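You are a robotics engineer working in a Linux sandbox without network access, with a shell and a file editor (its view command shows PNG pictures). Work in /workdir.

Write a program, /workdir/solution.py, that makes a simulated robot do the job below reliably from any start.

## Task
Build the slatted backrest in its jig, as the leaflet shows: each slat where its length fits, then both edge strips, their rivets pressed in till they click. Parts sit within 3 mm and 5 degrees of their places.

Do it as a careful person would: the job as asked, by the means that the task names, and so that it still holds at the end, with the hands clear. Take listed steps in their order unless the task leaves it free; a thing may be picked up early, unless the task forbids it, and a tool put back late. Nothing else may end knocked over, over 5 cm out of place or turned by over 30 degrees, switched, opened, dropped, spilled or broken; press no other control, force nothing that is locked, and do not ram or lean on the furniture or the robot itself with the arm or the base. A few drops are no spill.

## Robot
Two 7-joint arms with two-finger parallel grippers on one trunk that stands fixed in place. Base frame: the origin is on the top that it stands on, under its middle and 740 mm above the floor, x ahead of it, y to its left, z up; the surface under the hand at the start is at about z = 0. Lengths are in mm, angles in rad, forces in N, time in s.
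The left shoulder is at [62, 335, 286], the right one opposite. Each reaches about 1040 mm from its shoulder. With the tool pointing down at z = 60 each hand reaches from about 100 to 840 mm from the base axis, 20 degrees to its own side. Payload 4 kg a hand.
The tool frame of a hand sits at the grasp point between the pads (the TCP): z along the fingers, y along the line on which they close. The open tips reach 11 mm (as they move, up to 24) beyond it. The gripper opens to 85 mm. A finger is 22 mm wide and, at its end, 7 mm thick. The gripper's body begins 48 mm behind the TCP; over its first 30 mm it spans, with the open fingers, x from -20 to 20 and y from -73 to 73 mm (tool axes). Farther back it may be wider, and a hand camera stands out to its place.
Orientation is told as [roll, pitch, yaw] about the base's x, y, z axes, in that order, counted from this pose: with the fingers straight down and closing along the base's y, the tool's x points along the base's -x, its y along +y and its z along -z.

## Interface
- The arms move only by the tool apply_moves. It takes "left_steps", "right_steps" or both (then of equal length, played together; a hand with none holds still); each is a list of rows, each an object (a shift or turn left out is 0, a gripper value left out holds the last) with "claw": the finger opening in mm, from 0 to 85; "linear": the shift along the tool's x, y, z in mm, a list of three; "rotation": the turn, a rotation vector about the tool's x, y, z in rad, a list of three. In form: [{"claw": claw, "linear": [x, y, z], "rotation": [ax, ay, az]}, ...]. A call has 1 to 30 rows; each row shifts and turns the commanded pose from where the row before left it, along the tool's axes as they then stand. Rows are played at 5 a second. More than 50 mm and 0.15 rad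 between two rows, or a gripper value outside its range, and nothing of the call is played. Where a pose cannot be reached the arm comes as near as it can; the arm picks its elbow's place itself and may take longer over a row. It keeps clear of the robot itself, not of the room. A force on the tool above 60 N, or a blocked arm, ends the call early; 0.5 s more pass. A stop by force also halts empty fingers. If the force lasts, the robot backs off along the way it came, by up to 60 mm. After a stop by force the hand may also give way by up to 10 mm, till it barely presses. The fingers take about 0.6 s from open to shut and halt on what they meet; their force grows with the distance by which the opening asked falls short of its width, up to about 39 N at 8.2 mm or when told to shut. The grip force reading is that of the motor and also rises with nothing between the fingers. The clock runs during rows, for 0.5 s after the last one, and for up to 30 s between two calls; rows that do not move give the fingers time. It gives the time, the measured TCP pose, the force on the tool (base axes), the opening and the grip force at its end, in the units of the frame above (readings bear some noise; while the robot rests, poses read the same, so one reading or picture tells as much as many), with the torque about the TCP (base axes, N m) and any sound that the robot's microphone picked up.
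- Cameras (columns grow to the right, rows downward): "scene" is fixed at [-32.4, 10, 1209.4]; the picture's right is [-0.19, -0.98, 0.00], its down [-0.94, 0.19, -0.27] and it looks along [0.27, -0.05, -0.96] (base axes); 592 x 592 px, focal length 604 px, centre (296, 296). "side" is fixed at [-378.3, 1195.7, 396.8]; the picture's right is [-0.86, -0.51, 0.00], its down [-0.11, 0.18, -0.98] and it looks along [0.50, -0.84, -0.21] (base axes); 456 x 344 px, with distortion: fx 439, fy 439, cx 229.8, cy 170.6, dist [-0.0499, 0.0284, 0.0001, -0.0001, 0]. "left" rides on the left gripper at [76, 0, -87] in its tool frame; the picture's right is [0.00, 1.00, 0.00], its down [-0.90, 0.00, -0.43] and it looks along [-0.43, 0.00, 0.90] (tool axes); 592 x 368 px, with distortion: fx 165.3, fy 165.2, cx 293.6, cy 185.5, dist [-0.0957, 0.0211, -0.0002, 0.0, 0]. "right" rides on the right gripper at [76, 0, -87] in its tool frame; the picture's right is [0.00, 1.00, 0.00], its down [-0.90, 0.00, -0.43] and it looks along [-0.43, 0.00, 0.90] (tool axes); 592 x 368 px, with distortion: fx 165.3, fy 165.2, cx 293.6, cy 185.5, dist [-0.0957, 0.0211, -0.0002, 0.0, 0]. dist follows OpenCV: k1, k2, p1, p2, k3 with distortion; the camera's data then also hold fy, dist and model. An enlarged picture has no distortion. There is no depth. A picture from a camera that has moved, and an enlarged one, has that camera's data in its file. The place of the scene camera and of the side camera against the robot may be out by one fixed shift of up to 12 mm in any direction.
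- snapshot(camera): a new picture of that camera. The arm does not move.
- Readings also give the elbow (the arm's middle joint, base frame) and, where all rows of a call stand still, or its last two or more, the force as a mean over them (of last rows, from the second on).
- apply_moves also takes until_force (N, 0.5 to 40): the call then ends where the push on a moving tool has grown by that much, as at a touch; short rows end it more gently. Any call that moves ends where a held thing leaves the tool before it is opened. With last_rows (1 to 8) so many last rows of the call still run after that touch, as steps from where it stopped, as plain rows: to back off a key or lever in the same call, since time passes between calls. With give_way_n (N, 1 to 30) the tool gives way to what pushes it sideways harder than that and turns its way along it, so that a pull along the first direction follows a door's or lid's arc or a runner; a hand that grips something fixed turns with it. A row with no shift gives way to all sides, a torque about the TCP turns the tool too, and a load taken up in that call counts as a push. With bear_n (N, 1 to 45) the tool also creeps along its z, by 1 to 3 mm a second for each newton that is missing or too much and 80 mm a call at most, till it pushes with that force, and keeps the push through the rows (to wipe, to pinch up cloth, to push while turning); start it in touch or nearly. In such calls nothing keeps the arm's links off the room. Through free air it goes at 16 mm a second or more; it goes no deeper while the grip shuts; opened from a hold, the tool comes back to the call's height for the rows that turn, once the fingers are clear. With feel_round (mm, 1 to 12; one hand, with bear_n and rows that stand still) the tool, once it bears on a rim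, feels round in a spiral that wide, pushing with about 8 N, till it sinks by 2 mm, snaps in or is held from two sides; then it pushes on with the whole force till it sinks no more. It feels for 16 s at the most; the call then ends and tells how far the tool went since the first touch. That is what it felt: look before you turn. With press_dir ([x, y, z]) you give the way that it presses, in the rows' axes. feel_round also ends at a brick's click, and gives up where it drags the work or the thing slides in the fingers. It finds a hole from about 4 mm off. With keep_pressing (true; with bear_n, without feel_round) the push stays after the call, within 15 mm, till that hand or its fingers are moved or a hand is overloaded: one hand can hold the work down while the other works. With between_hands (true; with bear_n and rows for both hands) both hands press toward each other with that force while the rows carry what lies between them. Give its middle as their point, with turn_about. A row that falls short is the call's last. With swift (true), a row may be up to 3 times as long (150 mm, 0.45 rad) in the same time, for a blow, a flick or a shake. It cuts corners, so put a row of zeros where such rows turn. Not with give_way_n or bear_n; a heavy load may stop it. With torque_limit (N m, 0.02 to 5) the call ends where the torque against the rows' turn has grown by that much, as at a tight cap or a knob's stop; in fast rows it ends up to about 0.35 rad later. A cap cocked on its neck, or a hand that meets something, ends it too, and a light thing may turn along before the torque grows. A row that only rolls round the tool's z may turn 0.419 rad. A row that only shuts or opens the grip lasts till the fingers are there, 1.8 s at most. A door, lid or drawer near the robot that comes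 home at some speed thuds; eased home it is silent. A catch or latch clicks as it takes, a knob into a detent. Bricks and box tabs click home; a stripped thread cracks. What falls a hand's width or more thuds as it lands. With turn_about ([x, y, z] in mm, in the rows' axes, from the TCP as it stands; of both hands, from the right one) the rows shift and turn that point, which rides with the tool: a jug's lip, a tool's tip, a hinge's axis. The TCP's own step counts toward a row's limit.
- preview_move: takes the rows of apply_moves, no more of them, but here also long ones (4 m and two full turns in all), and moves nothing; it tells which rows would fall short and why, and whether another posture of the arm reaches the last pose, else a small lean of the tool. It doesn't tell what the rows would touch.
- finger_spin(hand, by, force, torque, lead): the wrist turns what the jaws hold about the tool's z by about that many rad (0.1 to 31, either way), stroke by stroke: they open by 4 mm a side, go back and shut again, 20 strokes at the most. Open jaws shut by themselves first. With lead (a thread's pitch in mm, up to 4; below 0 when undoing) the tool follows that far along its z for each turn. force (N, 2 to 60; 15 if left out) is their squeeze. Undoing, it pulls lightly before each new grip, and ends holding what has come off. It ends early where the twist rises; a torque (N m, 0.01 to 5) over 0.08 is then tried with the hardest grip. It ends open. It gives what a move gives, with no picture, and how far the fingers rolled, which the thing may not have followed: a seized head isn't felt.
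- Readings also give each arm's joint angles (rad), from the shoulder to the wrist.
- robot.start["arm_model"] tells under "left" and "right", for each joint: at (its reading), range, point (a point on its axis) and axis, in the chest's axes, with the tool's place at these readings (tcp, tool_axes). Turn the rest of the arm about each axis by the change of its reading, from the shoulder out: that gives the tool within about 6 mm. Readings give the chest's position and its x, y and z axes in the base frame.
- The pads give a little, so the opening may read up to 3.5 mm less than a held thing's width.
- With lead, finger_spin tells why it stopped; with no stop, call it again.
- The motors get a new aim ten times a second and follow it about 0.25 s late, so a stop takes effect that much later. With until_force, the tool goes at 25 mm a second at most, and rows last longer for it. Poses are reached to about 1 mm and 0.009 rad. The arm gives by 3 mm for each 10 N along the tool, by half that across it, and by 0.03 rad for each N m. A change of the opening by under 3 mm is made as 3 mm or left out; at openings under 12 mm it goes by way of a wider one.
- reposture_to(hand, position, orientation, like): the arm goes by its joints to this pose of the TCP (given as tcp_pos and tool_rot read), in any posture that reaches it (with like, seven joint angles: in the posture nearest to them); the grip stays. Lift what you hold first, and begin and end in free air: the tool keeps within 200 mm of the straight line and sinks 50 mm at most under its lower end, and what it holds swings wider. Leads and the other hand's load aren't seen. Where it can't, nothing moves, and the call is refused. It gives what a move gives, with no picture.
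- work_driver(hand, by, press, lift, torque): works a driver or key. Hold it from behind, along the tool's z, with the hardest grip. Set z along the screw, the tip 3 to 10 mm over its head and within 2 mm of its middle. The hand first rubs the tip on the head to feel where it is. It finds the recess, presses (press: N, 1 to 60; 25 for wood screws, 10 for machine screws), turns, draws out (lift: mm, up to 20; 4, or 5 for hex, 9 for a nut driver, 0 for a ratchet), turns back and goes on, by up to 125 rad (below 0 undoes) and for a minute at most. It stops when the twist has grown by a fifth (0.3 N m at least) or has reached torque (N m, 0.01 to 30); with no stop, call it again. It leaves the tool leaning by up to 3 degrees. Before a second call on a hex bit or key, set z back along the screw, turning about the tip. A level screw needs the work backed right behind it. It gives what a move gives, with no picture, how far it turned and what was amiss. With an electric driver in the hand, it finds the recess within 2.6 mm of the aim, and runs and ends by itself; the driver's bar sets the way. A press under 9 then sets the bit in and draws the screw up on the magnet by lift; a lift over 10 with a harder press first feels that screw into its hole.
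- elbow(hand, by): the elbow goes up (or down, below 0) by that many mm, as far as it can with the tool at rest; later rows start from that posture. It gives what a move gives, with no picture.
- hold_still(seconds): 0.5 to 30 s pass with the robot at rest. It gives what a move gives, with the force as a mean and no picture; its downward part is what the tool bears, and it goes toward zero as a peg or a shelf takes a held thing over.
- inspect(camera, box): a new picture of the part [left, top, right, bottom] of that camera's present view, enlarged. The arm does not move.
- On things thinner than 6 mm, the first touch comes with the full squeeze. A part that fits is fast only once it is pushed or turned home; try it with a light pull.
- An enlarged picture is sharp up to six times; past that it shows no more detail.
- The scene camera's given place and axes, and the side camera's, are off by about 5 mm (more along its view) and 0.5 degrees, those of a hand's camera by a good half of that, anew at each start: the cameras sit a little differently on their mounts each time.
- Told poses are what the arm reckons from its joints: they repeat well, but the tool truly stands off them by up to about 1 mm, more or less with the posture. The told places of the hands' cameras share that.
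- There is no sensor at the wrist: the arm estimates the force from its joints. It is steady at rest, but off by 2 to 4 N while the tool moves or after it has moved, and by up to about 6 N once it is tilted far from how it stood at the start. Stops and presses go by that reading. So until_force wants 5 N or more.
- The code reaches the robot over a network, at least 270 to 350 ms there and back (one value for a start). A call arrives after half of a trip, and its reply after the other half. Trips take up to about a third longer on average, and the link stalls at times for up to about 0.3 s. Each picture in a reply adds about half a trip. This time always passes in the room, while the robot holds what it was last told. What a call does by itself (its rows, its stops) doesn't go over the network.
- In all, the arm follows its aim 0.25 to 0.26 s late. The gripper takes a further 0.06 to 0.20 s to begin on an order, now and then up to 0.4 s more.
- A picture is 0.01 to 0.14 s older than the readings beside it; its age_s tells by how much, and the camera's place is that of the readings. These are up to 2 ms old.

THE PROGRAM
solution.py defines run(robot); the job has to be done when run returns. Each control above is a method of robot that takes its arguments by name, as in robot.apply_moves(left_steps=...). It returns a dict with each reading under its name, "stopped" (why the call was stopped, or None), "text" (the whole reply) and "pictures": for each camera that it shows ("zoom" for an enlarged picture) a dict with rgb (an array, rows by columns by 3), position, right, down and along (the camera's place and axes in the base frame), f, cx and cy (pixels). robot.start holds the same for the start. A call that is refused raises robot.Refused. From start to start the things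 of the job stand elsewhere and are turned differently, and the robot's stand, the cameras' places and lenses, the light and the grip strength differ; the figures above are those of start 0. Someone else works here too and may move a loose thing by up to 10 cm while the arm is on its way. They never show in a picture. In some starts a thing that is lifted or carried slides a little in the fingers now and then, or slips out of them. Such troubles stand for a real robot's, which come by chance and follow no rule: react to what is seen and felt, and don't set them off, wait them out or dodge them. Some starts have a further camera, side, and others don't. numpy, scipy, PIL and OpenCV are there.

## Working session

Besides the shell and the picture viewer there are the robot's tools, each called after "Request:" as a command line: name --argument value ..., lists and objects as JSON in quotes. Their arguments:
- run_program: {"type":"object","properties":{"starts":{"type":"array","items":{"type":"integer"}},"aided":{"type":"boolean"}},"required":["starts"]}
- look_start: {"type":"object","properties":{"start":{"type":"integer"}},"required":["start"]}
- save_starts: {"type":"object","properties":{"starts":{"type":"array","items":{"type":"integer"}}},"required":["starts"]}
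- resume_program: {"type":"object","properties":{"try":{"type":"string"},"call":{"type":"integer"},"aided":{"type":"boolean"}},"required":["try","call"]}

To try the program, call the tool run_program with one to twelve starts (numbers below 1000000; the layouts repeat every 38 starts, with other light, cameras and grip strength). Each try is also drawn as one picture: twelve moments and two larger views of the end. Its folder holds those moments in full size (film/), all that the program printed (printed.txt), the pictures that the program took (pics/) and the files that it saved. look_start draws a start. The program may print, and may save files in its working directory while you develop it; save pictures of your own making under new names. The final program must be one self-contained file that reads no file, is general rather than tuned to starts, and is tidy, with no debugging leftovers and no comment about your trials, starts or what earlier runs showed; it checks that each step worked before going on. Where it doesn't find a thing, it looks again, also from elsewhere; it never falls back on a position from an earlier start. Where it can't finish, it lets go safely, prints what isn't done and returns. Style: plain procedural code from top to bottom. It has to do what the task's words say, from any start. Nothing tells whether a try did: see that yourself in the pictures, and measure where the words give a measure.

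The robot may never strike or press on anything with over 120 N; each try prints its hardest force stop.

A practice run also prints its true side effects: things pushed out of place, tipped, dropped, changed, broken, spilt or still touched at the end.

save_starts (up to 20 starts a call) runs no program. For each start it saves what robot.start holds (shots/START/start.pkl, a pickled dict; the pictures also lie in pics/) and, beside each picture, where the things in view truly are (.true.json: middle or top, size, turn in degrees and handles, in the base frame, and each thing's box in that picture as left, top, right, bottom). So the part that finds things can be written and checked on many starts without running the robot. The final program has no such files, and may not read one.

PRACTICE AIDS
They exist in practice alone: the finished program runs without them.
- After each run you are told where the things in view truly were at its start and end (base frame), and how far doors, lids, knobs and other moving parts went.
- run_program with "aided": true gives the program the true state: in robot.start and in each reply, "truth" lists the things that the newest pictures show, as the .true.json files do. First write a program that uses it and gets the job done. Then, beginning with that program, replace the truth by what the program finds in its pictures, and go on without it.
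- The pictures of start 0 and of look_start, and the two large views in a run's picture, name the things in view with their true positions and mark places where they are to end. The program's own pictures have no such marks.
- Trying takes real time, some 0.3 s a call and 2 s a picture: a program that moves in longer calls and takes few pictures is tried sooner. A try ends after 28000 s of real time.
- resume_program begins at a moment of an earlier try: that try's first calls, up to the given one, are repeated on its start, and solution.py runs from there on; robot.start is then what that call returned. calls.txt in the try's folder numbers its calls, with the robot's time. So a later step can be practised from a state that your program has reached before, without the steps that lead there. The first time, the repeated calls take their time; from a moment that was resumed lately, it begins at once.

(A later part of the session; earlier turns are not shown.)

View /workdir/view/a.png

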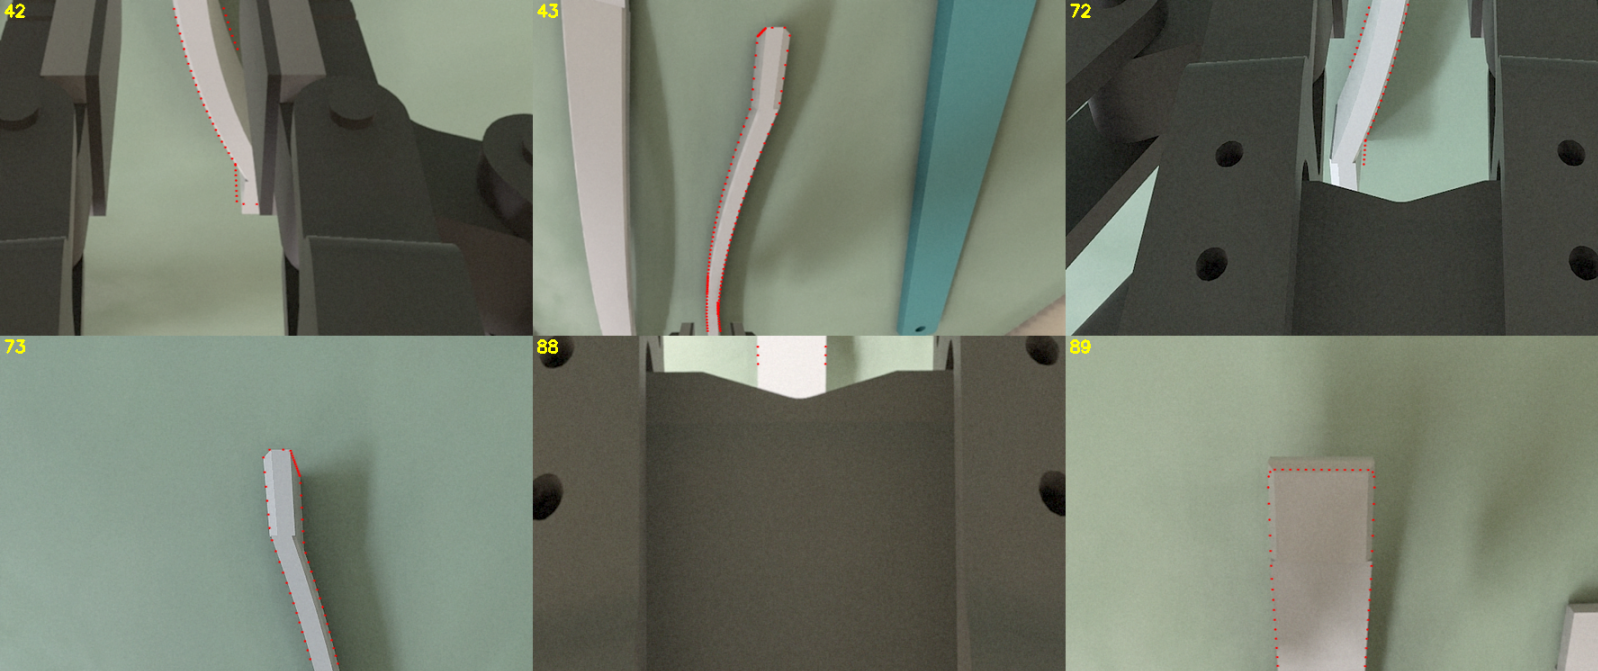

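```bash
cd /workdir; ls; ls dev src; wc -l src/*; cat src/a_base.py src/b_motion.py
```

```text
dev
pics
runs
shots
solution.py
src
start0
view
dev:
_state.py
build.py
col.py
core0.py
ed.py
f.py
g.py
geo1.pkl
geo1.py
geo2.py
geo3.py
hooks.py
kin0.py
l.sh
layout.py
lib0.py
lib1.py
mont.py
off.py
one.py
r1.py
resume.py
t1.py
t2.py
t3.py
t4.py
t5.py
t6.py
t7.py
t8.py
t9.py
truth.py
v.py
vis0.py
x1.py
x2.py
x3.py
x4.py
x5.py
x6.py

src:
a_base.py
b_motion.py
c_vision.py
d_find.py
e_grips.py
f_seats.py
z_run.py
  253 src/a_base.py
  315 src/b_motion.py
  227 src/c_vision.py
  475 src/d_find.py
  223 src/e_grips.py
  166 src/f_seats.py
  162 src/z_run.py
 1821 total
"""Build the slatted backrest: seven slats, two edge strips and four push rivets.

The hand cameras find and measure everything by fitting the outlines of the known parts to the
pictures. Lengths are in mm and angles in rad; a pose is a 4 x 4 matrix in the base frame.
"""
import contextlib
import functools
import heapq
import itertools
from types import SimpleNamespace

import cv2
import numpy as np
from numpy.linalg import inv, norm
from scipy import ndimage
from scipy.spatial.transform import Rotation

HANDS = ("right", "left")
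UP = np.array([0.0, 0.0, 1.0])

# The parts. The frame's x points to its TOP end, and its z counts from the face under the strips.
SLAT_LENGTHS = 229.25 + 9.55 * np.arange(7)
SLAT_WIDTH, SLAT_PAD, SLAT_THICK, SLAT_HEIGHT = 20.0, 19.0, 7.5, 27.0
STRIP_LENGTH, STRIP_WIDTH, STRIP_THICK, STRIP_HOLE = 246.2, 24.0, 8.0, 112.6
HEAD_RADIUS, HEAD_THICK, DOME, SHANK_RADIUS, SHANK = 7.45, 6.0, 2.4, 2.9, 16.0
FRAME_END, FRAME_SIDE, FRAME_TAPER, FRAME_HEIGHT, FRAME_RIM = 130.1, 142.15, 0.17, 24.2, 3.35
POCKET_PITCH, POCKET_DEPTH, POCKET_PLAY = 28.0, 7.5, 0.55
HOLES = np.array([[111, -106.1, 0], [-111, -143.9, 0], [111, 106.1, 0], [-111, 143.9, 0]])

# The arms. SIGNS turns joint readings into turns about z, y, z, y, z, y, z from the shoulder out.
SHOULDER = {"right": np.array([60.0, -330.0, 285.7]), "left": np.array([60.0, 330.0, 285.7])}
SIGNS = {"right": np.array([1, 1, -1, 1, -1, 1, -1]), "left": np.array([-1, 1, 1, 1, 1, 1, 1])}
UPPER_ARM, FOREARM, WRIST, LINK_RADIUS, ARM_GAP = 420.8, 314.4, 309.4, 62, 165
JOINT_LOW = np.array([-2.2, -2.0, -2.9, 0.45, -1.6, 0.15, -2.85])
JOINT_HIGH = np.array([2.2, 2.0, 2.9, 2.49, 1.6, 1.9, 2.85])
CAMERA_AT = np.array([76.0, 0.0, -87.0])
FLIP = np.diag([-1.0, 1.0, -1.0, 1.0])  # The tool's axes at told angles of zero.

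# The height map. What is not seen to be table counts as TALL, and what lies beyond the table as a WALL.
MAP_ORIGIN, MAP_SIZE = np.array([-300, -1200]), (1300, 2300)
TABLE, TALL, WALL = -1.0, 280.0, 3000.0
POSTS = [((0, 0), 58), ((60, -330), 50), ((60, 330), 50)]  # The robot's trunk and the feet of its arms.

# All that is known during a run; run() fills it.
job = SimpleNamespace()


class Setback(Exception):
    """A step did not work; the part in question is to be looked for and tried again."""


# ---------------------------------------------------------------------------------------- poses

def pose(at=(0, 0, 0), heading=0.0, pitch=0.0, roll=0.0):
    result = np.eye(4)
    result[:3, :3] = Rotation.from_euler("ZYX", [heading, pitch, roll]).as_matrix()
    result[:3, 3] = at
    return result


def tool_pose(at, heading, lean=0.0):
    """Fingers down with the camera on the side of heading; a positive lean raises the camera."""
    return pose(at, heading, -lean, np.pi)


def nudge(change):
    """The pose made of a shift and a rotation vector."""
    result = np.eye(4)
    result[:3, :3] = cv2.Rodrigues(np.array(change[3:6], float))[0]
    result[:3, 3] = change[:3]
    return result


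def moved(base, shift):
    result = base.copy()
    result[:3, 3] += shift
    return result


def apply(base, points):
    return np.asarray(points, float) @ base[:3, :3].T + base[:3, 3]


def heading_of(vector):
    return np.arctan2(vector[1], vector[0])


def towards(heading):
    return np.array([np.cos(heading), np.sin(heading), 0.0])


def wrap(angle):
    return (angle + np.pi) % (2 * np.pi) - np.pi


def unit(vectors):
    return vectors / np.maximum(norm(vectors, axis=-1, keepdims=True), 1e-9)


# --------------------------------------------------------------------------------------- shapes
# A shape has convex pieces (its volume) and edge samples. A sample holds a point, the edge's
# direction and the normals of the two faces that meet there. It is seen where just one of the
# faces looks at the camera; the lip of a dark hollow is seen wherever its first face does.

def edge(start, end, first, second, step, lip=False):
    start, end = np.asarray(start, float), np.asarray(end, float)
    count = max(1, round(norm(end - start) / step))
    points = start + (np.arange(count)[:, None] + 0.5) / count * (end - start)
    return np.c_[points, np.tile(np.r_[unit(end - start), first, second, lip], (count, 1))]


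def ring(radius, count):
    angles = np.arange(count) * 2 * np.pi / count
    return radius * np.c_[np.cos(angles), np.sin(angles), np.zeros(count)]


def hole_lip(centre, radius, face):
    points = centre + ring(radius, 20)
    return [edge(a, b, face, unit(centre - (a + b) / 2), 9, True)
            for a, b in zip(points, np.roll(points, -1, 0))]


def prism_edges(outline, depth, step):
    """Edges of an outline, listed anticlockwise about depth, that is swept along depth."""
    axis = unit(depth)
    ends = np.roll(outline, -1, 0)
    sides = unit(np.cross(ends - outline, axis))
    edges = []
    for a, b, side, before in zip(outline, ends, sides, np.roll(sides, 1, 0)):
        edges += [edge(a, b, -axis, side, step), edge(a + depth, b + depth, axis, side, step),
                  edge(a, a + depth, side, before, step / 2)]
    return edges


def box(xs, ys, zs):
    return np.array(list(itertools.product(xs, ys, zs)), float)


def make_shape(colour, pieces, edges, **sizes):
    return SimpleNamespace(colour=colour, pieces=pieces, points=np.vstack(pieces), edges=np.vstack(edges), **sizes)


def slat_top(length, x):
    """Height of a slat's upper face above its feet."""
    rise = np.maximum(1 - (x / (length / 2 - SLAT_PAD)) ** 2, 0)
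    return SLAT_THICK + (SLAT_HEIGHT - SLAT_THICK) * rise


def slat_shape(length):
    """A slat along x, arch up, with its origin between its feet."""
    xs = np.r_[-length / 2, np.linspace(-1, 1, 13) * (length / 2 - SLAT_PAD), length / 2]
    top = np.c_[xs, np.full(len(xs), -SLAT_WIDTH / 2), slat_top(length, xs)]
    bottom = top - SLAT_THICK * UP
    across = np.array([0, SLAT_WIDTH, 0])
    corners = np.stack([top, bottom, top + across, bottom + across], 1)
    sections = [np.linspace(first, second, 4) for first, second in zip(corners, corners[1:])]
    pieces = [np.vstack(section[k:k + 2]) for section in sections for k in range(3)]
    edges = prism_edges(np.vstack([top, bottom[::-1]]), across, 3)
    return make_shape("slat", pieces, edges, length=length, width=SLAT_WIDTH, height=SLAT_HEIGHT)


def strip_shape():
    """A strip along x with its origin in the middle of its lower face."""
    corner = ring(5.0, 12)
    outline = np.array([corner[(3 * i + k) % 12] + [sx * (STRIP_LENGTH / 2 - 5), sy * (STRIP_WIDTH / 2 - 5), 0]
                        for i, (sx, sy) in enumerate(((1, 1), (-1, 1), (-1, -1), (1, -1))) for k in range(4)])
    edges = prism_edges(outline, STRIP_THICK * UP, 3)
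    for x in (-STRIP_HOLE, STRIP_HOLE):
        edges += hole_lip(np.array([x, 0, STRIP_THICK]), 3.45, UP)
    xs = np.linspace(-0.5, 0.5, 34) * STRIP_LENGTH
    pieces = [box(pair, (-STRIP_WIDTH / 2, STRIP_WIDTH / 2), (0, STRIP_THICK)) for pair in zip(xs, xs[1:])]
    return make_shape("strip", pieces, edges, length=STRIP_LENGTH, width=STRIP_WIDTH, height=STRIP_THICK)


def rivet_shape():
    """A rivet with its origin in the middle of its head and its shank along x."""
    under, tip = HEAD_THICK / 2, HEAD_THICK / 2 + SHANK
    head = [(-under - DOME, 0.01), (-under - 0.8 * DOME, 3.3), (-under - 0.35 * DOME, 6), (-under, HEAD_RADIUS),
            (under, HEAD_RADIUS)]
    shank = [(under, SHANK_RADIUS), (tip - 2, SHANK_RADIUS), (tip, 1.8), (tip, 0.01)]
    circle = np.roll(ring(1.0, 36), 1, 1)
    grid = np.array([radius * circle + [x, 0, 0] for x, radius in head + shank])
    ahead = np.roll(grid, -1, 1)
    faces = unit(np.cross((ahead - grid)[1:] + (ahead - grid)[:-1], grid[1:] - grid[:-1]))
    edges = []
    for i, k in itertools.product(range(len(faces)), range(36)):
        edges.append(edge(grid[i, k], grid[i + 1, k], faces[i, k], faces[i, k - 1], 1.0))
        if i not in (0, len(head)):
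            edges.append(edge(grid[i, k], ahead[i, k], faces[i, k], faces[i - 1, k], 1.0))
    pieces = [grid[:len(head), ::3].reshape(-1, 3), grid[len(head):, ::6].reshape(-1, 3)]
    return make_shape("dark", pieces, edges, length=tip + under + DOME, width=2 * HEAD_RADIUS)


def frame_outline(inset, z):
    end, side = FRAME_END - inset, FRAME_SIDE - inset
    return np.array([[sx * end, sy * (side - FRAME_TAPER * sx * end), z]
                     for sx, sy in ((1, 1), (-1, 1), (-1, -1), (1, -1))])


def frame_shape():
    """The frame's rim, holes and pockets; the pieces also cover the jig and the rivet holder."""
    outer, rim, face, inner = (frame_outline(*a) for a in ((0, FRAME_RIM), (3, FRAME_RIM), (0, 0), (26, 0)))
    pieces, edges, rails = [], [], []
    for i in range(4):
        side = unit(np.cross(outer[i] - outer[i - 1], UP))
        edges.append(edge(outer[i - 1], outer[i], UP, side, 2))
        edges += hole_lip(HOLES[i], 3.33, UP)
        pieces += [np.vstack([a[[i - 1, i]], b[[i - 1, i]]]) for a, b in ((outer, rim), (face, inner))]
        rails.append(np.vstack([outline[[i - 1, i]] * [1, 1, 0] + z * UP for outline in (outer, frame_outline(34, 0))
                                for z in (FRAME_RIM, 9 - FRAME_HEIGHT)]))
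        pieces.append(box(outer[i, 0] + np.sign(outer[i, 0]) * np.array([-43, 13]),
                          outer[i, 1] + np.sign(outer[i, 1]) * np.array([-43, 13 + 6 * (outer[i, 0] > 0)]), [-5]))
    for slot, sy in itertools.product(range(7), (1, -1)):
        x, y = POCKET_PITCH * (3 - slot), sy * (SLAT_LENGTHS[slot] / 2 + POCKET_PLAY)
        half = SLAT_WIDTH / 2 + POCKET_PLAY
        edges.append(edge([x - 8, y, 0], [x + 8, y, 0], UP, [0, -sy, 0], 3, True))
        edges += [edge([x + sx * half, y - 2 * sy, 0], [x + sx * half, y - 13 * sy, 0], UP, [-sx, 0, 0], 3, True)
                  for sx in (1, -1)]
    pieces += [box((-148.5, 148.5), (-184, 184), [9 - FRAME_HEIGHT]), box((-125, 65), (-238, -212), [12 - FRAME_HEIGHT])]
    return make_shape("grey", pieces, edges, rails=rails)


def tip_reach(opening):
    """How far the finger tips stand beyond the TCP."""
    return float(np.interp(opening, [0, 20, 40, 60, 85], [24.4, 24.3, 22.6, 19.2, 11.2]))


def gripper_pieces(opening):
    """Pads, fingers, linkages and palm in the tool frame."""
    y, z = opening / 2, tip_reach(opening)
    sections = [(11, [(y, z), (y + 6.5, z), (y + 6.5, z - 38), (y, z - 38)]),
                (8, [(y + 6, z - 7), (y + 14, z - 8), (y + 14, z - 45), (y + 6, z - 45)]),
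                (19.5, [(y, z - 39), (y + 15, z - 36), (24, -88), (6, -88)]),
                (13, [(y + 8, z - 36), (y + 27, z - 42), (y / 4 + 64, z / 2 - 80), (58, -92), (15, -92)])]
    pieces = [np.array([[sx * half, sy * b, c] for sx in (1, -1) for b, c in section])
              for half, section in sections for sy in (1, -1)]
    return pieces + [np.vstack([box((-19, 19), (-15, 15), [-53.5]), box((-30, 30), (-42, 42), [-90])])]


def pad_shape(opening):
    """The camera's side of the two light pads in the tool frame."""
    y, z = opening / 2, tip_reach(opening) - 3.3
    edges = []
    for sy in (1, -1):
        outside = sy * (y + 6.5)
        edges += [edge([11, outside, z - 2], [11, outside, z - 32], [1, 0, 0], [0, sy, 0], 1, True),
                  edge([11, sy * (y + 2), z - 33.95], [11, sy * (y + 6), z - 33.95], [1, 0, 0], -UP, 0.3, True),
                  edge([11, sy * (y + 2), z], [11, sy * (y + 6), z], [1, 0, 0], UP, 0.3)]
    return make_shape("dark", gripper_pieces(opening), edges)


SLATS = [slat_shape(length) for length in SLAT_LENGTHS]
STRIP, RIVET, FRAME = strip_shape(), rivet_shape(), frame_shape()
# ------------------------------------------------------------------------------ the arms' geometry

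def posture(hand, tool):
    """Joint turns that reach a tool pose with the elbow straight up and the wrist bent downward, or None."""
    wrist = tool[:3, 3] - WRIST * tool[:3, 2] - SHOULDER[hand]
    cosine = (wrist @ wrist - UPPER_ARM ** 2 - FOREARM ** 2) / (2 * UPPER_ARM * FOREARM)
    if abs(cosine) >= 1:
        return None
    bend, azimuth = np.arccos(cosine), heading_of(wrist)
    lift = np.arctan2(norm(wrist[:2]), wrist[2]) - np.arctan2(FOREARM * np.sin(bend), UPPER_ARM + FOREARM * cosine)
    turn = pose(heading=azimuth, pitch=lift + bend)[:3, :3].T @ tool[:3, :3] * [-1, -1, 1]
    twist, flex, spin = heading_of(turn[:, 2]), np.arccos(np.clip(turn[2, 2], -1, 1)), np.arctan2(turn[2, 1], -turn[2, 0])
    joints = np.array([azimuth, lift, 0, bend, twist, flex, spin])
    return joints if (JOINT_LOW < joints).all() and (joints < JOINT_HIGH).all() else None


def strain(joints):
    """How awkward a posture is: a straight or fully bent wrist, a folded or stretched elbow."""
    return (4 * max(0, 0.35 - joints[5]) + 3 * max(0, joints[5] - 1.6) + 3 * max(0, joints[3] - 2.35)
            + 3 * max(0, 0.9 - joints[3]) + 2 * max(0, abs(joints[6]) - 2.5))


def arm_places(hand, joints):
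    """For rows of joint turns: points along the arm's links, the TCPs and the tool's axes."""
    upper = Rotation.from_euler("ZY", joints[:, :2])
    fore = upper * Rotation.from_euler("ZY", joints[:, 2:4])
    last = fore * Rotation.from_euler("ZYZ", joints[:, 4:])
    elbow = SHOULDER[hand] + upper.apply(UPPER_ARM * UP)
    wrist = elbow + fore.apply(FOREARM * UP)
    tcp = wrist + last.apply(WRIST * UP)
    links = np.concatenate([np.linspace(a, b, 6, axis=1) for a, b in (
        (SHOULDER[hand], elbow), (elbow, wrist), (wrist, wrist + 0.45 * (tcp - wrist)))], 1)
    return links, tcp, last.as_matrix() * [-1, -1, 1]


def point_cloud(pieces, step):
    return np.vstack([np.linspace(a, b, int(norm(b - a) / step) + 2)
                      for piece in pieces for a, b in itertools.combinations(piece, 2)])


@functools.lru_cache(maxsize=None)
def hand_cloud(opening, step):
    """Points on the hand in the tool frame; step is their spacing on the fingers."""
    gripper = gripper_pieces(opening)
    body = [box((63, 98), (-18, 18), (-115, -80)), box((-55, -29), (-20, 20), (-122, -84)),
            box((0, 82), (-46, 46), (-168, -138))]
    rings = [ring(radius, 24) + z * UP for radius, z in ((39, -90), (39, -115), (47, -140), (47, -180))]
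    return np.vstack([point_cloud(gripper[:4], step), point_cloud(gripper[4:] + body, 4 * step), *rings])


# ---------------------------------------------------------------------------------- the height map

def cells(points):
    places = np.round(points[..., :2] - MAP_ORIGIN).astype(int)
    return np.clip(places[..., 1], 0, MAP_SIZE[1] - 1), np.clip(places[..., 0], 0, MAP_SIZE[0] - 1)


def part_heights(margin, skip=None):
    """The height of the jig and the parts on each square millimetre, all widened by margin."""
    bodies = [(thing.shape, thing.pose) for thing in job.loose + job.placed if thing is not skip]
    if job.frame is not None:
        bodies.append((FRAME, job.frame))
    heights = np.full(MAP_SIZE[::-1], TABLE, np.float32)
    for piece in sorted((apply(where, piece) for shape, where in bodies for piece in shape.pieces),
                        key=lambda piece: piece[:, 2].max()):
        fill(heights, piece[:, :2] - MAP_ORIGIN, float(piece[:, 2].max()))
    return cv2.dilate(heights, disc(margin))


def height_map(margin, skip=None):
    return np.maximum(part_heights(margin, skip), job.room)


def headroom(points, heights):
    """How far the lowest of the points stays above the map."""
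    return (points[..., 2] - heights[cells(points)]).min()


def link_room(hand, links):
    """For each posture, by how much the arm's links keep off tall things and off the other arm's shoulder."""
    links = links[:, 3:]
    above = links[..., 2] - LINK_RADIUS - job.room_for_links[cells(links)]
    aside = norm((links - SHOULDER[other_hand(hand)])[..., :2], axis=2) - ARM_GAP
    return np.minimum(above, aside).min(1)


def links_clear(hand, links):
    """Whether the links keep off tall things and off the other arm, or at least get no nearer than at first."""
    other = other_hand(hand)
    theirs, tcp, _ = arm_places(other, job.arm[other].joints[None])
    gaps = norm(links[:, :, None] - np.vstack([theirs[0], tcp]), axis=3).min((1, 2)) - ARM_GAP
    return all(room.min() > min(0, room[0] - 3) for room in (gaps, link_room(hand, links)))


def other_hand(hand):
    return HANDS[1 - HANDS.index(hand)]


def moving_cloud(hand, opening, load):
    cloud = hand_cloud(round(opening), 8)
    return cloud if load is None else np.vstack([cloud, apply(load.pose, load.shape.points)])


def travel_map():
    """Heights to stay above in free moves; low things that went unseen are cleared as well."""
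    return np.maximum(height_map(8), 30) + 6


def hover_over(hand, tool, cloud, heights):
    """The lowest pose straight above a tool pose from which the arm can travel, or None."""
    rise = max(0.0, 3 - headroom(apply(tool, cloud), heights))
    hover = moved(tool, rise * UP)
    postures = [posture(hand, tool), posture(hand, hover)]
    if rise > 110 or any(joints is None for joints in postures):
        return None
    return hover if link_room(hand, arm_places(hand, np.array(postures))[0]).min() > 25 else None


# ------------------------------------------------------------------------------------------ motion

def note(reply):
    """Keep a reply's readings."""
    for hand in HANDS:
        if hand + "_tcp_pos" in reply:
            arm = job.arm[hand]
            arm.tool = pose(reply[hand + "_tcp_pos"], *reply[hand + "_tool_rot"][::-1]) @ FLIP
            arm.joints = SIGNS[hand] * reply[hand + "_joint angles"]
            arm.opening, arm.squeeze = reply[hand + "_gripper_width"], reply[hand + "_grasp_force"]
            arm.force = np.array(reply[hand + "_contact_force"])
    job.clicks += any(line.startswith("heard") and ("snap" in line or "click" in line)
                      for line in reply["text"].splitlines())
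    return reply


def check_load(hand, reply):
    """Raise a setback if the part in the hand has slipped out."""
    arm = job.arm[hand]
    if arm.load is not None and ("left the tool" in (reply["stopped"] or "") or arm.squeeze < 8
                                 or arm.opening < 0.4 * arm.load.width):
        job.missed_at, job.attempt, arm.load = (arm.tool @ arm.load.pose)[:3, 3], None, None
        raise Setback("the part slipped out of the fingers")


def slide(hand, target, step=15.0, rest=0, **options):
    """Move the tool straight to a pose. Gives the last reply; its "stopped" tells of a touch."""
    arm = job.arm[hand]
    start = arm.aim
    change = inv(start) @ target
    turn = Rotation.from_matrix(change[:3, :3]).as_rotvec()
    count = int(max(1, np.ceil(norm(change[:3, 3]) / step), np.ceil(norm(turn) / 0.1)))
    rows = [{"linear": (change[:3, 3] @ nudge(np.r_[0, 0, 0, turn * i / count])[:3, :3] / count).tolist(),
             "rotation": (turn / count).tolist()} for i in range(count)] + [{}] * rest
    arm.aim = target
    for first in range(0, len(rows), 30):
        reply = note(job.robot.apply_moves(**{hand + "_steps": rows[first:first + 30]}, **options))
        if reply["stopped"]:
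            line = target[:3, 3] - start[:3, 3]
            share = np.clip((arm.tool[:3, 3] - start[:3, 3]) @ line / max(line @ line, 1e-6), 0, 1)
            arm.aim = start @ nudge(share * np.r_[change[:3, 3], turn])
            break
    if norm(arm.aim[:3, 3] - arm.tool[:3, 3]) > 25:
        arm.aim = arm.tool
    check_load(hand, reply)
    return reply


def rise(hand, height, step=15.0):
    return slide(hand, moved(job.arm[hand].aim, height * UP), step)


def steer(hand, tool):
    """Move the tool a short way to a pose, and take up as much as can be of the arm's dead band."""
    arm = job.arm[hand]
    slide(hand, tool, 8)
    for tolerance in (0.3, 0.35, 0.4, 0.5, 0.6):
        shift = apply(tool, 35 * UP) - apply(arm.tool, 35 * UP)
        turn = Rotation.from_matrix(arm.tool[:3, :3].T @ tool[:3, :3]).as_rotvec()
        turn[abs(turn) < 0.005] = 0
        if norm(shift[:2]) < tolerance and not turn.any():
            break
        slide(hand, moved(arm.aim, 0.6 * shift) @ nudge(np.r_[0, 0, 0, 0.5 * turn]))


def lower(hand, depth):
    """Go down by some way, but stop at whatever is met; tells whether there was something."""
    return bool(slide(hand, moved(job.arm[hand].aim, -depth * UP), 5, until_force=10)["stopped"])


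def touch(hand, depth):
    """Go down slowly, by some way at the most; tells whether something was touched."""
    return bool(slide(hand, moved(job.arm[hand].aim, -depth * UP), 1.2, until_force=6)["stopped"])


def set_fingers(hand, opening):
    if abs(job.arm[hand].opening - opening) > 1:
        note(job.robot.apply_moves(**{hand + "_steps": [{"claw": float(opening)}]}))


def swing_is_clear(hand, first, second, cloud, heights):
    """Whether the even turn of all joints from one posture to another touches nothing."""
    joints = np.linspace(first, second, int(abs(second - first).sum() / 0.04) + 3)
    links, tcp, axes = arm_places(hand, joints)
    line = np.linspace(tcp[0], tcp[-1], len(tcp))
    if norm(tcp - line, axis=1).max() > 170 or tcp[:, 2].min() < line[:, 2].min() - 35:
        return False
    points = cloud @ axes.transpose(0, 2, 1) + tcp[:, None]
    spare = (points[..., 2] - heights[cells(points)]).min(1)
    return spare.min() >= min(0, spare[0] - 1, spare[-1] - 1) and links_clear(hand, links)


def waypoints(hand, start, goal):
    """Tool poses by way of which the arm may get from one pose to another."""
    ends = [job.arm[hand].joints, posture(hand, goal)]
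    poses = [moved(end, height * UP) for end in (start, goal) for height in (10, 25, 45, 80, 150, 260)]
    azimuths = [ends[0][0], ends[1][0], (ends[0][0] + ends[1][0]) / 2, 0.0]
    spins = [ends[0][6], ends[1][6], -np.pi / 2, 0.0, np.pi / 2]
    for azimuth, spin, radius, z in itertools.product(azimuths, spins, (265, 340, 420), (90, 130, 220, 340)):
        at = SHOULDER[hand] * [1, 1, 0] + radius * towards(azimuth) + z * UP
        poses.append(tool_pose(at, azimuth - spin))
    return poses


def plan(hand, goal, barred):
    """The tool poses of a free route to a goal, found by a best-first search, or None."""
    arm = job.arm[hand]
    cloud, heights = moving_cloud(hand, arm.opening, arm.load), travel_map()
    stops = [(arm.tool, arm.joints), (goal, posture(hand, goal))]
    for tool in waypoints(hand, arm.tool, goal):
        joints = posture(hand, tool)
        if joints is not None and headroom(apply(tool, cloud), heights) > 0:
            stops.append((tool, joints))
    joints = np.array([stop[1] for stop in stops])
    costs = abs(joints[:, None] - joints).max(2) + 0.2 * abs(joints[:, None] - joints).sum(2) + 0.3
    if arm.load is not None:
        costs += np.array([max(0, stop[0][2, 3] - goal[2, 3]) / 80 for stop in stops])  # Parts are carried low.
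    queue, reached = [(0.0, 0.0, [0])], set()
    for _ in range(6000):
        if not queue:
            break
        _, cost, route = heapq.heappop(queue)
        here = route[-1]
        if here in reached:
            continue
        if here and (len(route) == 2 and any(abs(joints[here] - refused).max() < 0.01 for refused in barred)
                     or not swing_is_clear(hand, joints[route[-2]], joints[here], cloud, heights)):
            continue
        if here == 1:
            return [stops[i] for i in route[1:]]
        reached.add(here)
        for step in set(range(len(stops))) - reached:
            total = cost + costs[here, step]
            heapq.heappush(queue, (total + (step != 1) * costs[step, 1], total, route + [step]))
    return None


def lift_clear(hand):
    """Raise the hand till it and its load are above all that lies below them."""
    arm = job.arm[hand]
    need = 3 - headroom(apply(arm.aim, moving_cloud(hand, arm.opening, arm.load)), travel_map())
    if 2 < need < 120:
        rise(hand, need)


def travel(hand, goal):
    """Take the hand to a pose in free air by a route that touches nothing."""
    arm = job.arm[hand]
    lift_clear(hand)
    make_room(other_hand(hand), hand, goal)
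    barred = []
    while len(barred) < 6:
        route = plan(hand, goal, barred)
        if route is None:
            break
        for tool, joints in route:
            try:
                reply = note(job.robot.reposture_to(
                    hand=hand, position=tool[:3, 3].tolist(), like=(SIGNS[hand] * joints).tolist(),
                    orientation=Rotation.from_matrix((tool @ FLIP)[:3, :3]).as_euler("xyz").tolist()))
            except job.robot.Refused:
                barred.append(joints)
                break
            arm.aim = arm.tool if reply["stopped"] else tool
            check_load(hand, reply)
            if reply["stopped"]:
                raise Setback("the arm was stopped on its way")
        else:
            return
    raise Setback("no free route")


def make_room(hand, worker, goal):
    """Swing an idle arm outward if it stands near the way of the other one."""
    way = np.linspace(job.arm[worker].joints, posture(worker, goal), 5)
    links, tcp, _ = arm_places(worker, way)
    busy = np.vstack([links.reshape(-1, 3), tcp])

    def distance(joints):
        links, tcp, _ = arm_places(hand, joints[None])
        return norm(np.vstack([links[0], tcp])[:, None] - busy, axis=2).min()

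    if job.parking or distance(job.arm[hand].joints) > 330:
        return
    cloud, heights = moving_cloud(hand, job.arm[hand].opening, None), travel_map()
    options = []
    for azimuth in np.radians(np.arange(0, 91, 15)) * np.sign(SHOULDER[hand][1]):
        tool = tool_pose(SHOULDER[hand] * [1, 1, 0] + 265 * towards(azimuth) + 340 * UP, azimuth)
        if hover_over(hand, tool, cloud, heights) is not None:
            options.append((min(distance(posture(hand, tool)), 450) - 10 * abs(azimuth), tool))
    gap, tool = max(options, key=lambda option: option[0], default=(0, None))
    if gap > distance(job.arm[hand].joints) + 20:
        job.parking = True
        try:
            travel(hand, tool)
        finally:
            job.parking = False
```

```bash
cd /workdir; cat src/c_vision.py
```

```text
# ------------------------------------------------------------------------------------- pictures

def told_pose(shot):
    told = pose(shot["position"])
    told[:3, :3] = Rotation.from_matrix(np.c_[shot["right"], shot["down"], shot["along"]]).as_matrix()
    return told


def view_of(picture):
    """The pose that takes base coordinates to camera coordinates."""
    return inv(picture.told @ job.mount[picture.hand])


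def pixels(picture, points):
    """Picture places of points in camera coordinates."""
    return picture.centre + picture.f * points[..., :2] / np.maximum(points[..., 2:], 1.0)


def project(picture, points):
    return pixels(picture, apply(view_of(picture), points))


def ground_points(picture, places, z):
    """Where the rays through picture places come down to the height z."""
    camera = inv(view_of(picture))
    rays = np.c_[(np.atleast_2d(places) - picture.centre) / picture.f, np.ones(np.size(places) // 2)] @ camera[:3, :3].T
    return camera[:3, 3] + rays * ((z - camera[2, 3]) / np.minimum(rays[:, 2], -0.05))[:, None]


def sample(image, places, smooth=True):
    """Image values at an array of picture places; 0 outside the image."""
    grid = np.clip(places, -9999, 9999).astype(np.float32)
    return cv2.remap(image, grid[..., 0], grid[..., 1], cv2.INTER_LINEAR if smooth else cv2.INTER_NEAREST)


def fill(mask, corners, value=1):
    hull = cv2.convexHull(np.round(8 * np.clip(corners, -9999, 9999)).astype(np.int32))
    return cv2.fillConvexPoly(mask, hull, value, shift=3)


def silhouette(picture, pieces, where, grow=0):
    mask = np.zeros(picture.rgb.shape[:2], np.uint8)
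    view = view_of(picture) @ where
    for piece in pieces:
        points = apply(view, piece)
        if points[:, 2].min() > 1:
            fill(mask, pixels(picture, points))
    return cv2.dilate(mask, disc(grow))


def disc(radius):
    size = 2 * int(round(radius)) + 1
    return cv2.getStructuringElement(cv2.MORPH_ELLIPSE, (size, size))


def tones(rgb):
    """Per pixel: lack of green, warmth and brightness, as logarithms."""
    red, green, blue = np.moveaxis(np.log(cv2.GaussianBlur(rgb, (0, 0), 1.0) + 2), -1, 0)
    return np.dstack([red + blue - 2 * green, red - blue, green])


def table_tone(rgb):
    """The commonest greenish tone of a wide picture."""
    values = tones(rgb).reshape(-1, 3)
    values = values[(values[:, 2] > 3.7) & (values[:, 2] < 5.45)]
    values = values[values[:, 0] < np.percentile(values[:, 0], 15) + 0.1]
    return np.median(values, 0)


def colour_maps(rgb, table):
    """How much each pixel looks like each kind of thing (0 to 1). A strip is blue, but in glare only just."""
    grey, warm, light = np.moveaxis(tones(rgb) - table.astype(np.float32), -1, 0)

    def above(values, level, width):
        return np.clip(0.5 + (values - level) / width, 0, 1)

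    strip, wood = above(-warm, 0.40, 0.2), above(warm, 0.38, 0.2)
    neutral = above(grey, 0.17, 0.12) * (1 - strip) * (1 - wood)
    backdrop = ((neutral < 0.3) & (light > -1.0)).astype(np.float32)
    level = cv2.blur(light * backdrop, (121, 121)) / (cv2.blur(backdrop, (121, 121)) + 0.02)
    bright = above(light - level, -0.28, 0.2)
    dark = np.maximum(neutral * (1 - bright), above(level - light, 1.0, 0.3))
    bare = above(-abs(grey), -0.13, 0.06) * above(-abs(warm), -0.22, 0.1)
    return {"table": bare * (1 - dark), "wood": wood * (1 - dark), "blue": strip * (1 - dark),
            "strip": above(-warm, 0.14, 0.2), "grey": neutral, "slat": neutral * bright, "dark": dark}


def develop(hand, shot, tool, opening):
    """Turn a picture of the robot's into one with camera pose, colour maps and the mask of what is in view."""
    picture = SimpleNamespace(hand=hand, rgb=np.asarray(shot["rgb"], np.float32), told=told_pose(shot), tool=tool,
                              f=shot["f"], centre=np.array([shot["cx"], shot["cy"]]) - 0.5, opening=opening)
    if hand not in job.table_tone:
        job.table_tone[hand] = table_tone(picture.rgb)
    picture.colours = colour_maps(picture.rgb, job.table_tone[hand])
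    margin = picture.f * (0.004 if hand in job.calibrated else 0.05)
    picture.open = 1 - silhouette(picture, gripper_pieces(opening), tool, margin + 1)
    picture.open[:4] = picture.open[-4:] = picture.open[:, :4] = picture.open[:, -4:] = 0
    return picture


# ------------------------------------------------------------------------------ fitting outlines

def visible_edges(picture, shape, view, mask):
    """The shape's edge samples that can be seen: points, picture places, outward normals, lip flags."""
    edges = shape.edges
    rays = inv(view)[:3, 3] - edges[:, :3]
    first, second = (edges[:, 6:9] * rays).sum(1) > 0, (edges[:, 9:12] * rays).sum(1) > 0
    lip = edges[:, 12] > 0
    edges = edges[np.where(lip, first, first & ~second if shape is FRAME else first != second)]
    points = apply(view, edges[:, :3])
    places = pixels(picture, points)
    along = pixels(picture, apply(view, edges[:, :3] + 0.1 * edges[:, 3:6])) - places
    normals = unit(along[:, ::-1] * [1, -1])
    outward = np.where(edges[:, 12:] > 0, edges[:, 9:12], edges[:, 6:9] + edges[:, 9:12])
    outward = pixels(picture, apply(view, edges[:, :3] + 0.1 * outward)) - places
    normals *= np.where((normals * outward).sum(1) < 0, -1, 1)[:, None]
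    keep = points[:, 2] > 20
    if keep.any():
        keep &= sample(mask, places[None], False)[0] > 0
        if shape.colour in ("slat", "strip") or shape is RIVET:
            own = silhouette(picture, shape.pieces, inv(view_of(picture)) @ view)
            keep &= (sample(own, (places + 2.0 * normals)[None], False)[0] == 0) | (edges[:, 12] > 0)
    return edges[keep, :3], places[keep], normals[keep], edges[keep, 12] > 0


def find_edges(picture, colour, places, normals, lip, reach):
    """How far along its normal each edge lies from its expected place, and whether it is a clear one."""
    steps = np.arange(-np.ceil(reach) - 4, np.ceil(reach) + 4.1, 0.5)
    lines = places[:, None] + steps[None, :, None] * normals[:, None]
    along = (normals[:, ::-1] * [1, -1])[:, None]
    profile = sum(sample(picture.rgb, lines + k * along) for k in (-1, 0, 1)) / 3
    slope = 2 * ndimage.gaussian_filter1d(profile, 1.6, axis=1, order=1)
    strength = np.where(lip[:, None], -slope.sum(2) / np.sqrt(3), norm(slope, axis=2))
    member = sample(picture.colours[colour], lines)
    leaving = np.where(lip[:, None], 1, np.clip(np.roll(member, 5, 1) - np.roll(member, -5, 1), 0, 1))
    if colour == "dark":
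        leaving = np.maximum(leaving, 0.5 * (slope.sum(2) > 0))
    peak = (strength >= np.roll(strength, 1, 1)) & (strength > np.roll(strength, -1, 1)) & (abs(steps) <= reach)
    height, width = picture.open.shape
    peak &= ((lines > 2) & (lines < [width - 3, height - 3])).all(2)
    score = peak * np.sqrt(np.maximum(strength, 0)) * (0.15 + leaving) * np.exp(-0.5 * (steps / reach) ** 2)
    rows, best = np.arange(len(places)), np.clip(score.argmax(1), 1, len(steps) - 2)
    before, top, after = (strength[rows, best + k] for k in (-1, 0, 1))
    offsets = steps[best] + 0.25 * np.clip((before - after) / np.minimum(before - 2 * top + after, -1e-6), -1, 1)
    clear = (score[rows, best] > 0) & (top > 2.0)
    return offsets, clear * (0.25 + 0.75 * leaving[rows, best])


def fit_outlines(sights, spread, reaches, changes=0.0):
    """Find the small changes that lay outlines on their pictures.

    A sight is (picture, shape, mask, view), where view(changes) takes the shape to the camera.
    spread is each change's expected size, and reaches the search width of each round in mm.
    Gives the changes, the outline's visible points and whether each of them lies on an edge.
    """
    spread = np.asarray(spread, float)
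    changes = changes + np.zeros(len(spread))
    for reach_mm in reaches:
        matrix, pull = np.diag(spread ** -2.0), -changes / spread ** 2
        seen, hits = [np.zeros((0, 3))], [np.zeros(0, bool)]
        for picture, shape, mask, view in sights:
            points, places, normals, lip = visible_edges(picture, shape, view(changes), mask)
            if len(points) < 5:
                continue
            scale = picture.f / np.median(apply(view(changes), points)[:, 2])
            reach = max(2.0, reach_mm * scale)
            offsets, trust = find_edges(picture, shape.colour, places, normals, lip, reach)
            if shape is FRAME and reach_mm > 1.3:
                trust[lip] = 0  # Shadows in the pockets look like their lips, so the rim comes first.
            slopes = np.array([((pixels(picture, apply(view(changes + step), points)) - places) * normals).sum(1)
                               for step in np.diag(spread * 1e-3)]).T / (spread * 1e-3)
            weights = trust / (1 + (offsets / (0.35 * reach)) ** 2) ** 2 / max(1.0, 0.4 * reach) ** 2
            matrix += slopes.T @ (slopes * weights[:, None])
            pull += slopes.T @ (weights * offsets)
            seen.append(points)
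            hits.append((trust > 0.4) & (abs(offsets) < max(1.2, 0.5 * scale)))
        changes += np.linalg.solve(matrix, pull)
    return changes, np.vstack(seen), np.concatenate(hits)


def locate(pictures, shape, guess, spread, reach, hidden_by=()):
    """Refine a shape's pose. spread: shifts and turns about its own axes and, for a slat, its stretch.

    A picture from a second place may be a little off against the first.
    The result's share is the part of the outline that lies on edges; ends is the same for a bar's ends.
    """
    def view(picture):
        apart = norm(picture.told[:3, 3] - pictures[0].told[:3, 3]) > 5
        return lambda changes: (view_of(picture) @ moved(guess, apart * changes[7:]) @ nudge(changes)
                                @ np.diag([1 + changes[6], 1, 1, 1]))

    sights = [(picture, shape, uncovered(picture, hidden_by), view(picture)) for picture in pictures]
    reaches = [*np.geomspace(reach, 0.6, 3 + int(2 * np.log(reach / 0.6))), 0.6]
    changes, points, hits = fit_outlines(sights, (*spread, 1e-6)[:7] + (0.3, 0.3, 0.3), reaches)
    at_ends = abs(points[:, 0]) > shape.points[:, 0].max() - np.where(abs(points[:, 1]) < 4, 15, 0.5)
    return SimpleNamespace(shape=shape, pose=guess @ nudge(changes), stretch=1 + changes[6], hits=hits.sum(),
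                           share=hits.sum() / max(len(hits), 20),
                           ends=1.0 if shape is RIVET else hits[at_ends].sum() / max(at_ends.sum(), 5))


def same_colour(shape, things):
    return [thing for thing in things if thing.shape.colour == shape.colour]


def uncovered(picture, things):
    """The mask of the pixels that show neither the hand nor one of the things."""
    mask = picture.open
    for thing in things:
        mask = mask & (1 - silhouette(picture, thing.shape.pieces, thing.pose, 1 + picture.f / 150))
    return mask


def photograph(hand, points=None, margin=6):
    """An enlarged picture of some points of the room, or the whole view without distortion."""
    arm, lens = job.arm[hand], job.robot.start["pictures"][hand]
    size = np.array(lens["rgb"].shape[1::-1], float)
    low, high = np.zeros(2), size
    if points is not None:
        rays = apply(inv(arm.tool @ job.camera[hand] @ job.mount[hand]), np.atleast_2d(points))
        rays = np.clip(rays[:, :2] / np.maximum(rays[:, 2:], 1), -2, 2)
        square = (rays ** 2).sum(1, keepdims=True)
        places = lens["f"] * rays * (1 + lens["dist"][0] * square + lens["dist"][1] * square ** 2) + [lens["cx"], lens["cy"]]
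        half = size / 2 * np.clip(((np.ptp(places, axis=0) + 2 * margin) / size).max(), 1 / 6, 1)
        centre = np.clip((places.min(0) + places.max(0)) / 2, half, size - half)
        low, high = centre - half, centre + half
    reply = note(job.robot.inspect(camera=hand, box=np.r_[low, high].tolist()))
    return develop(hand, reply["pictures"]["zoom"], arm.tool, arm.opening)
```

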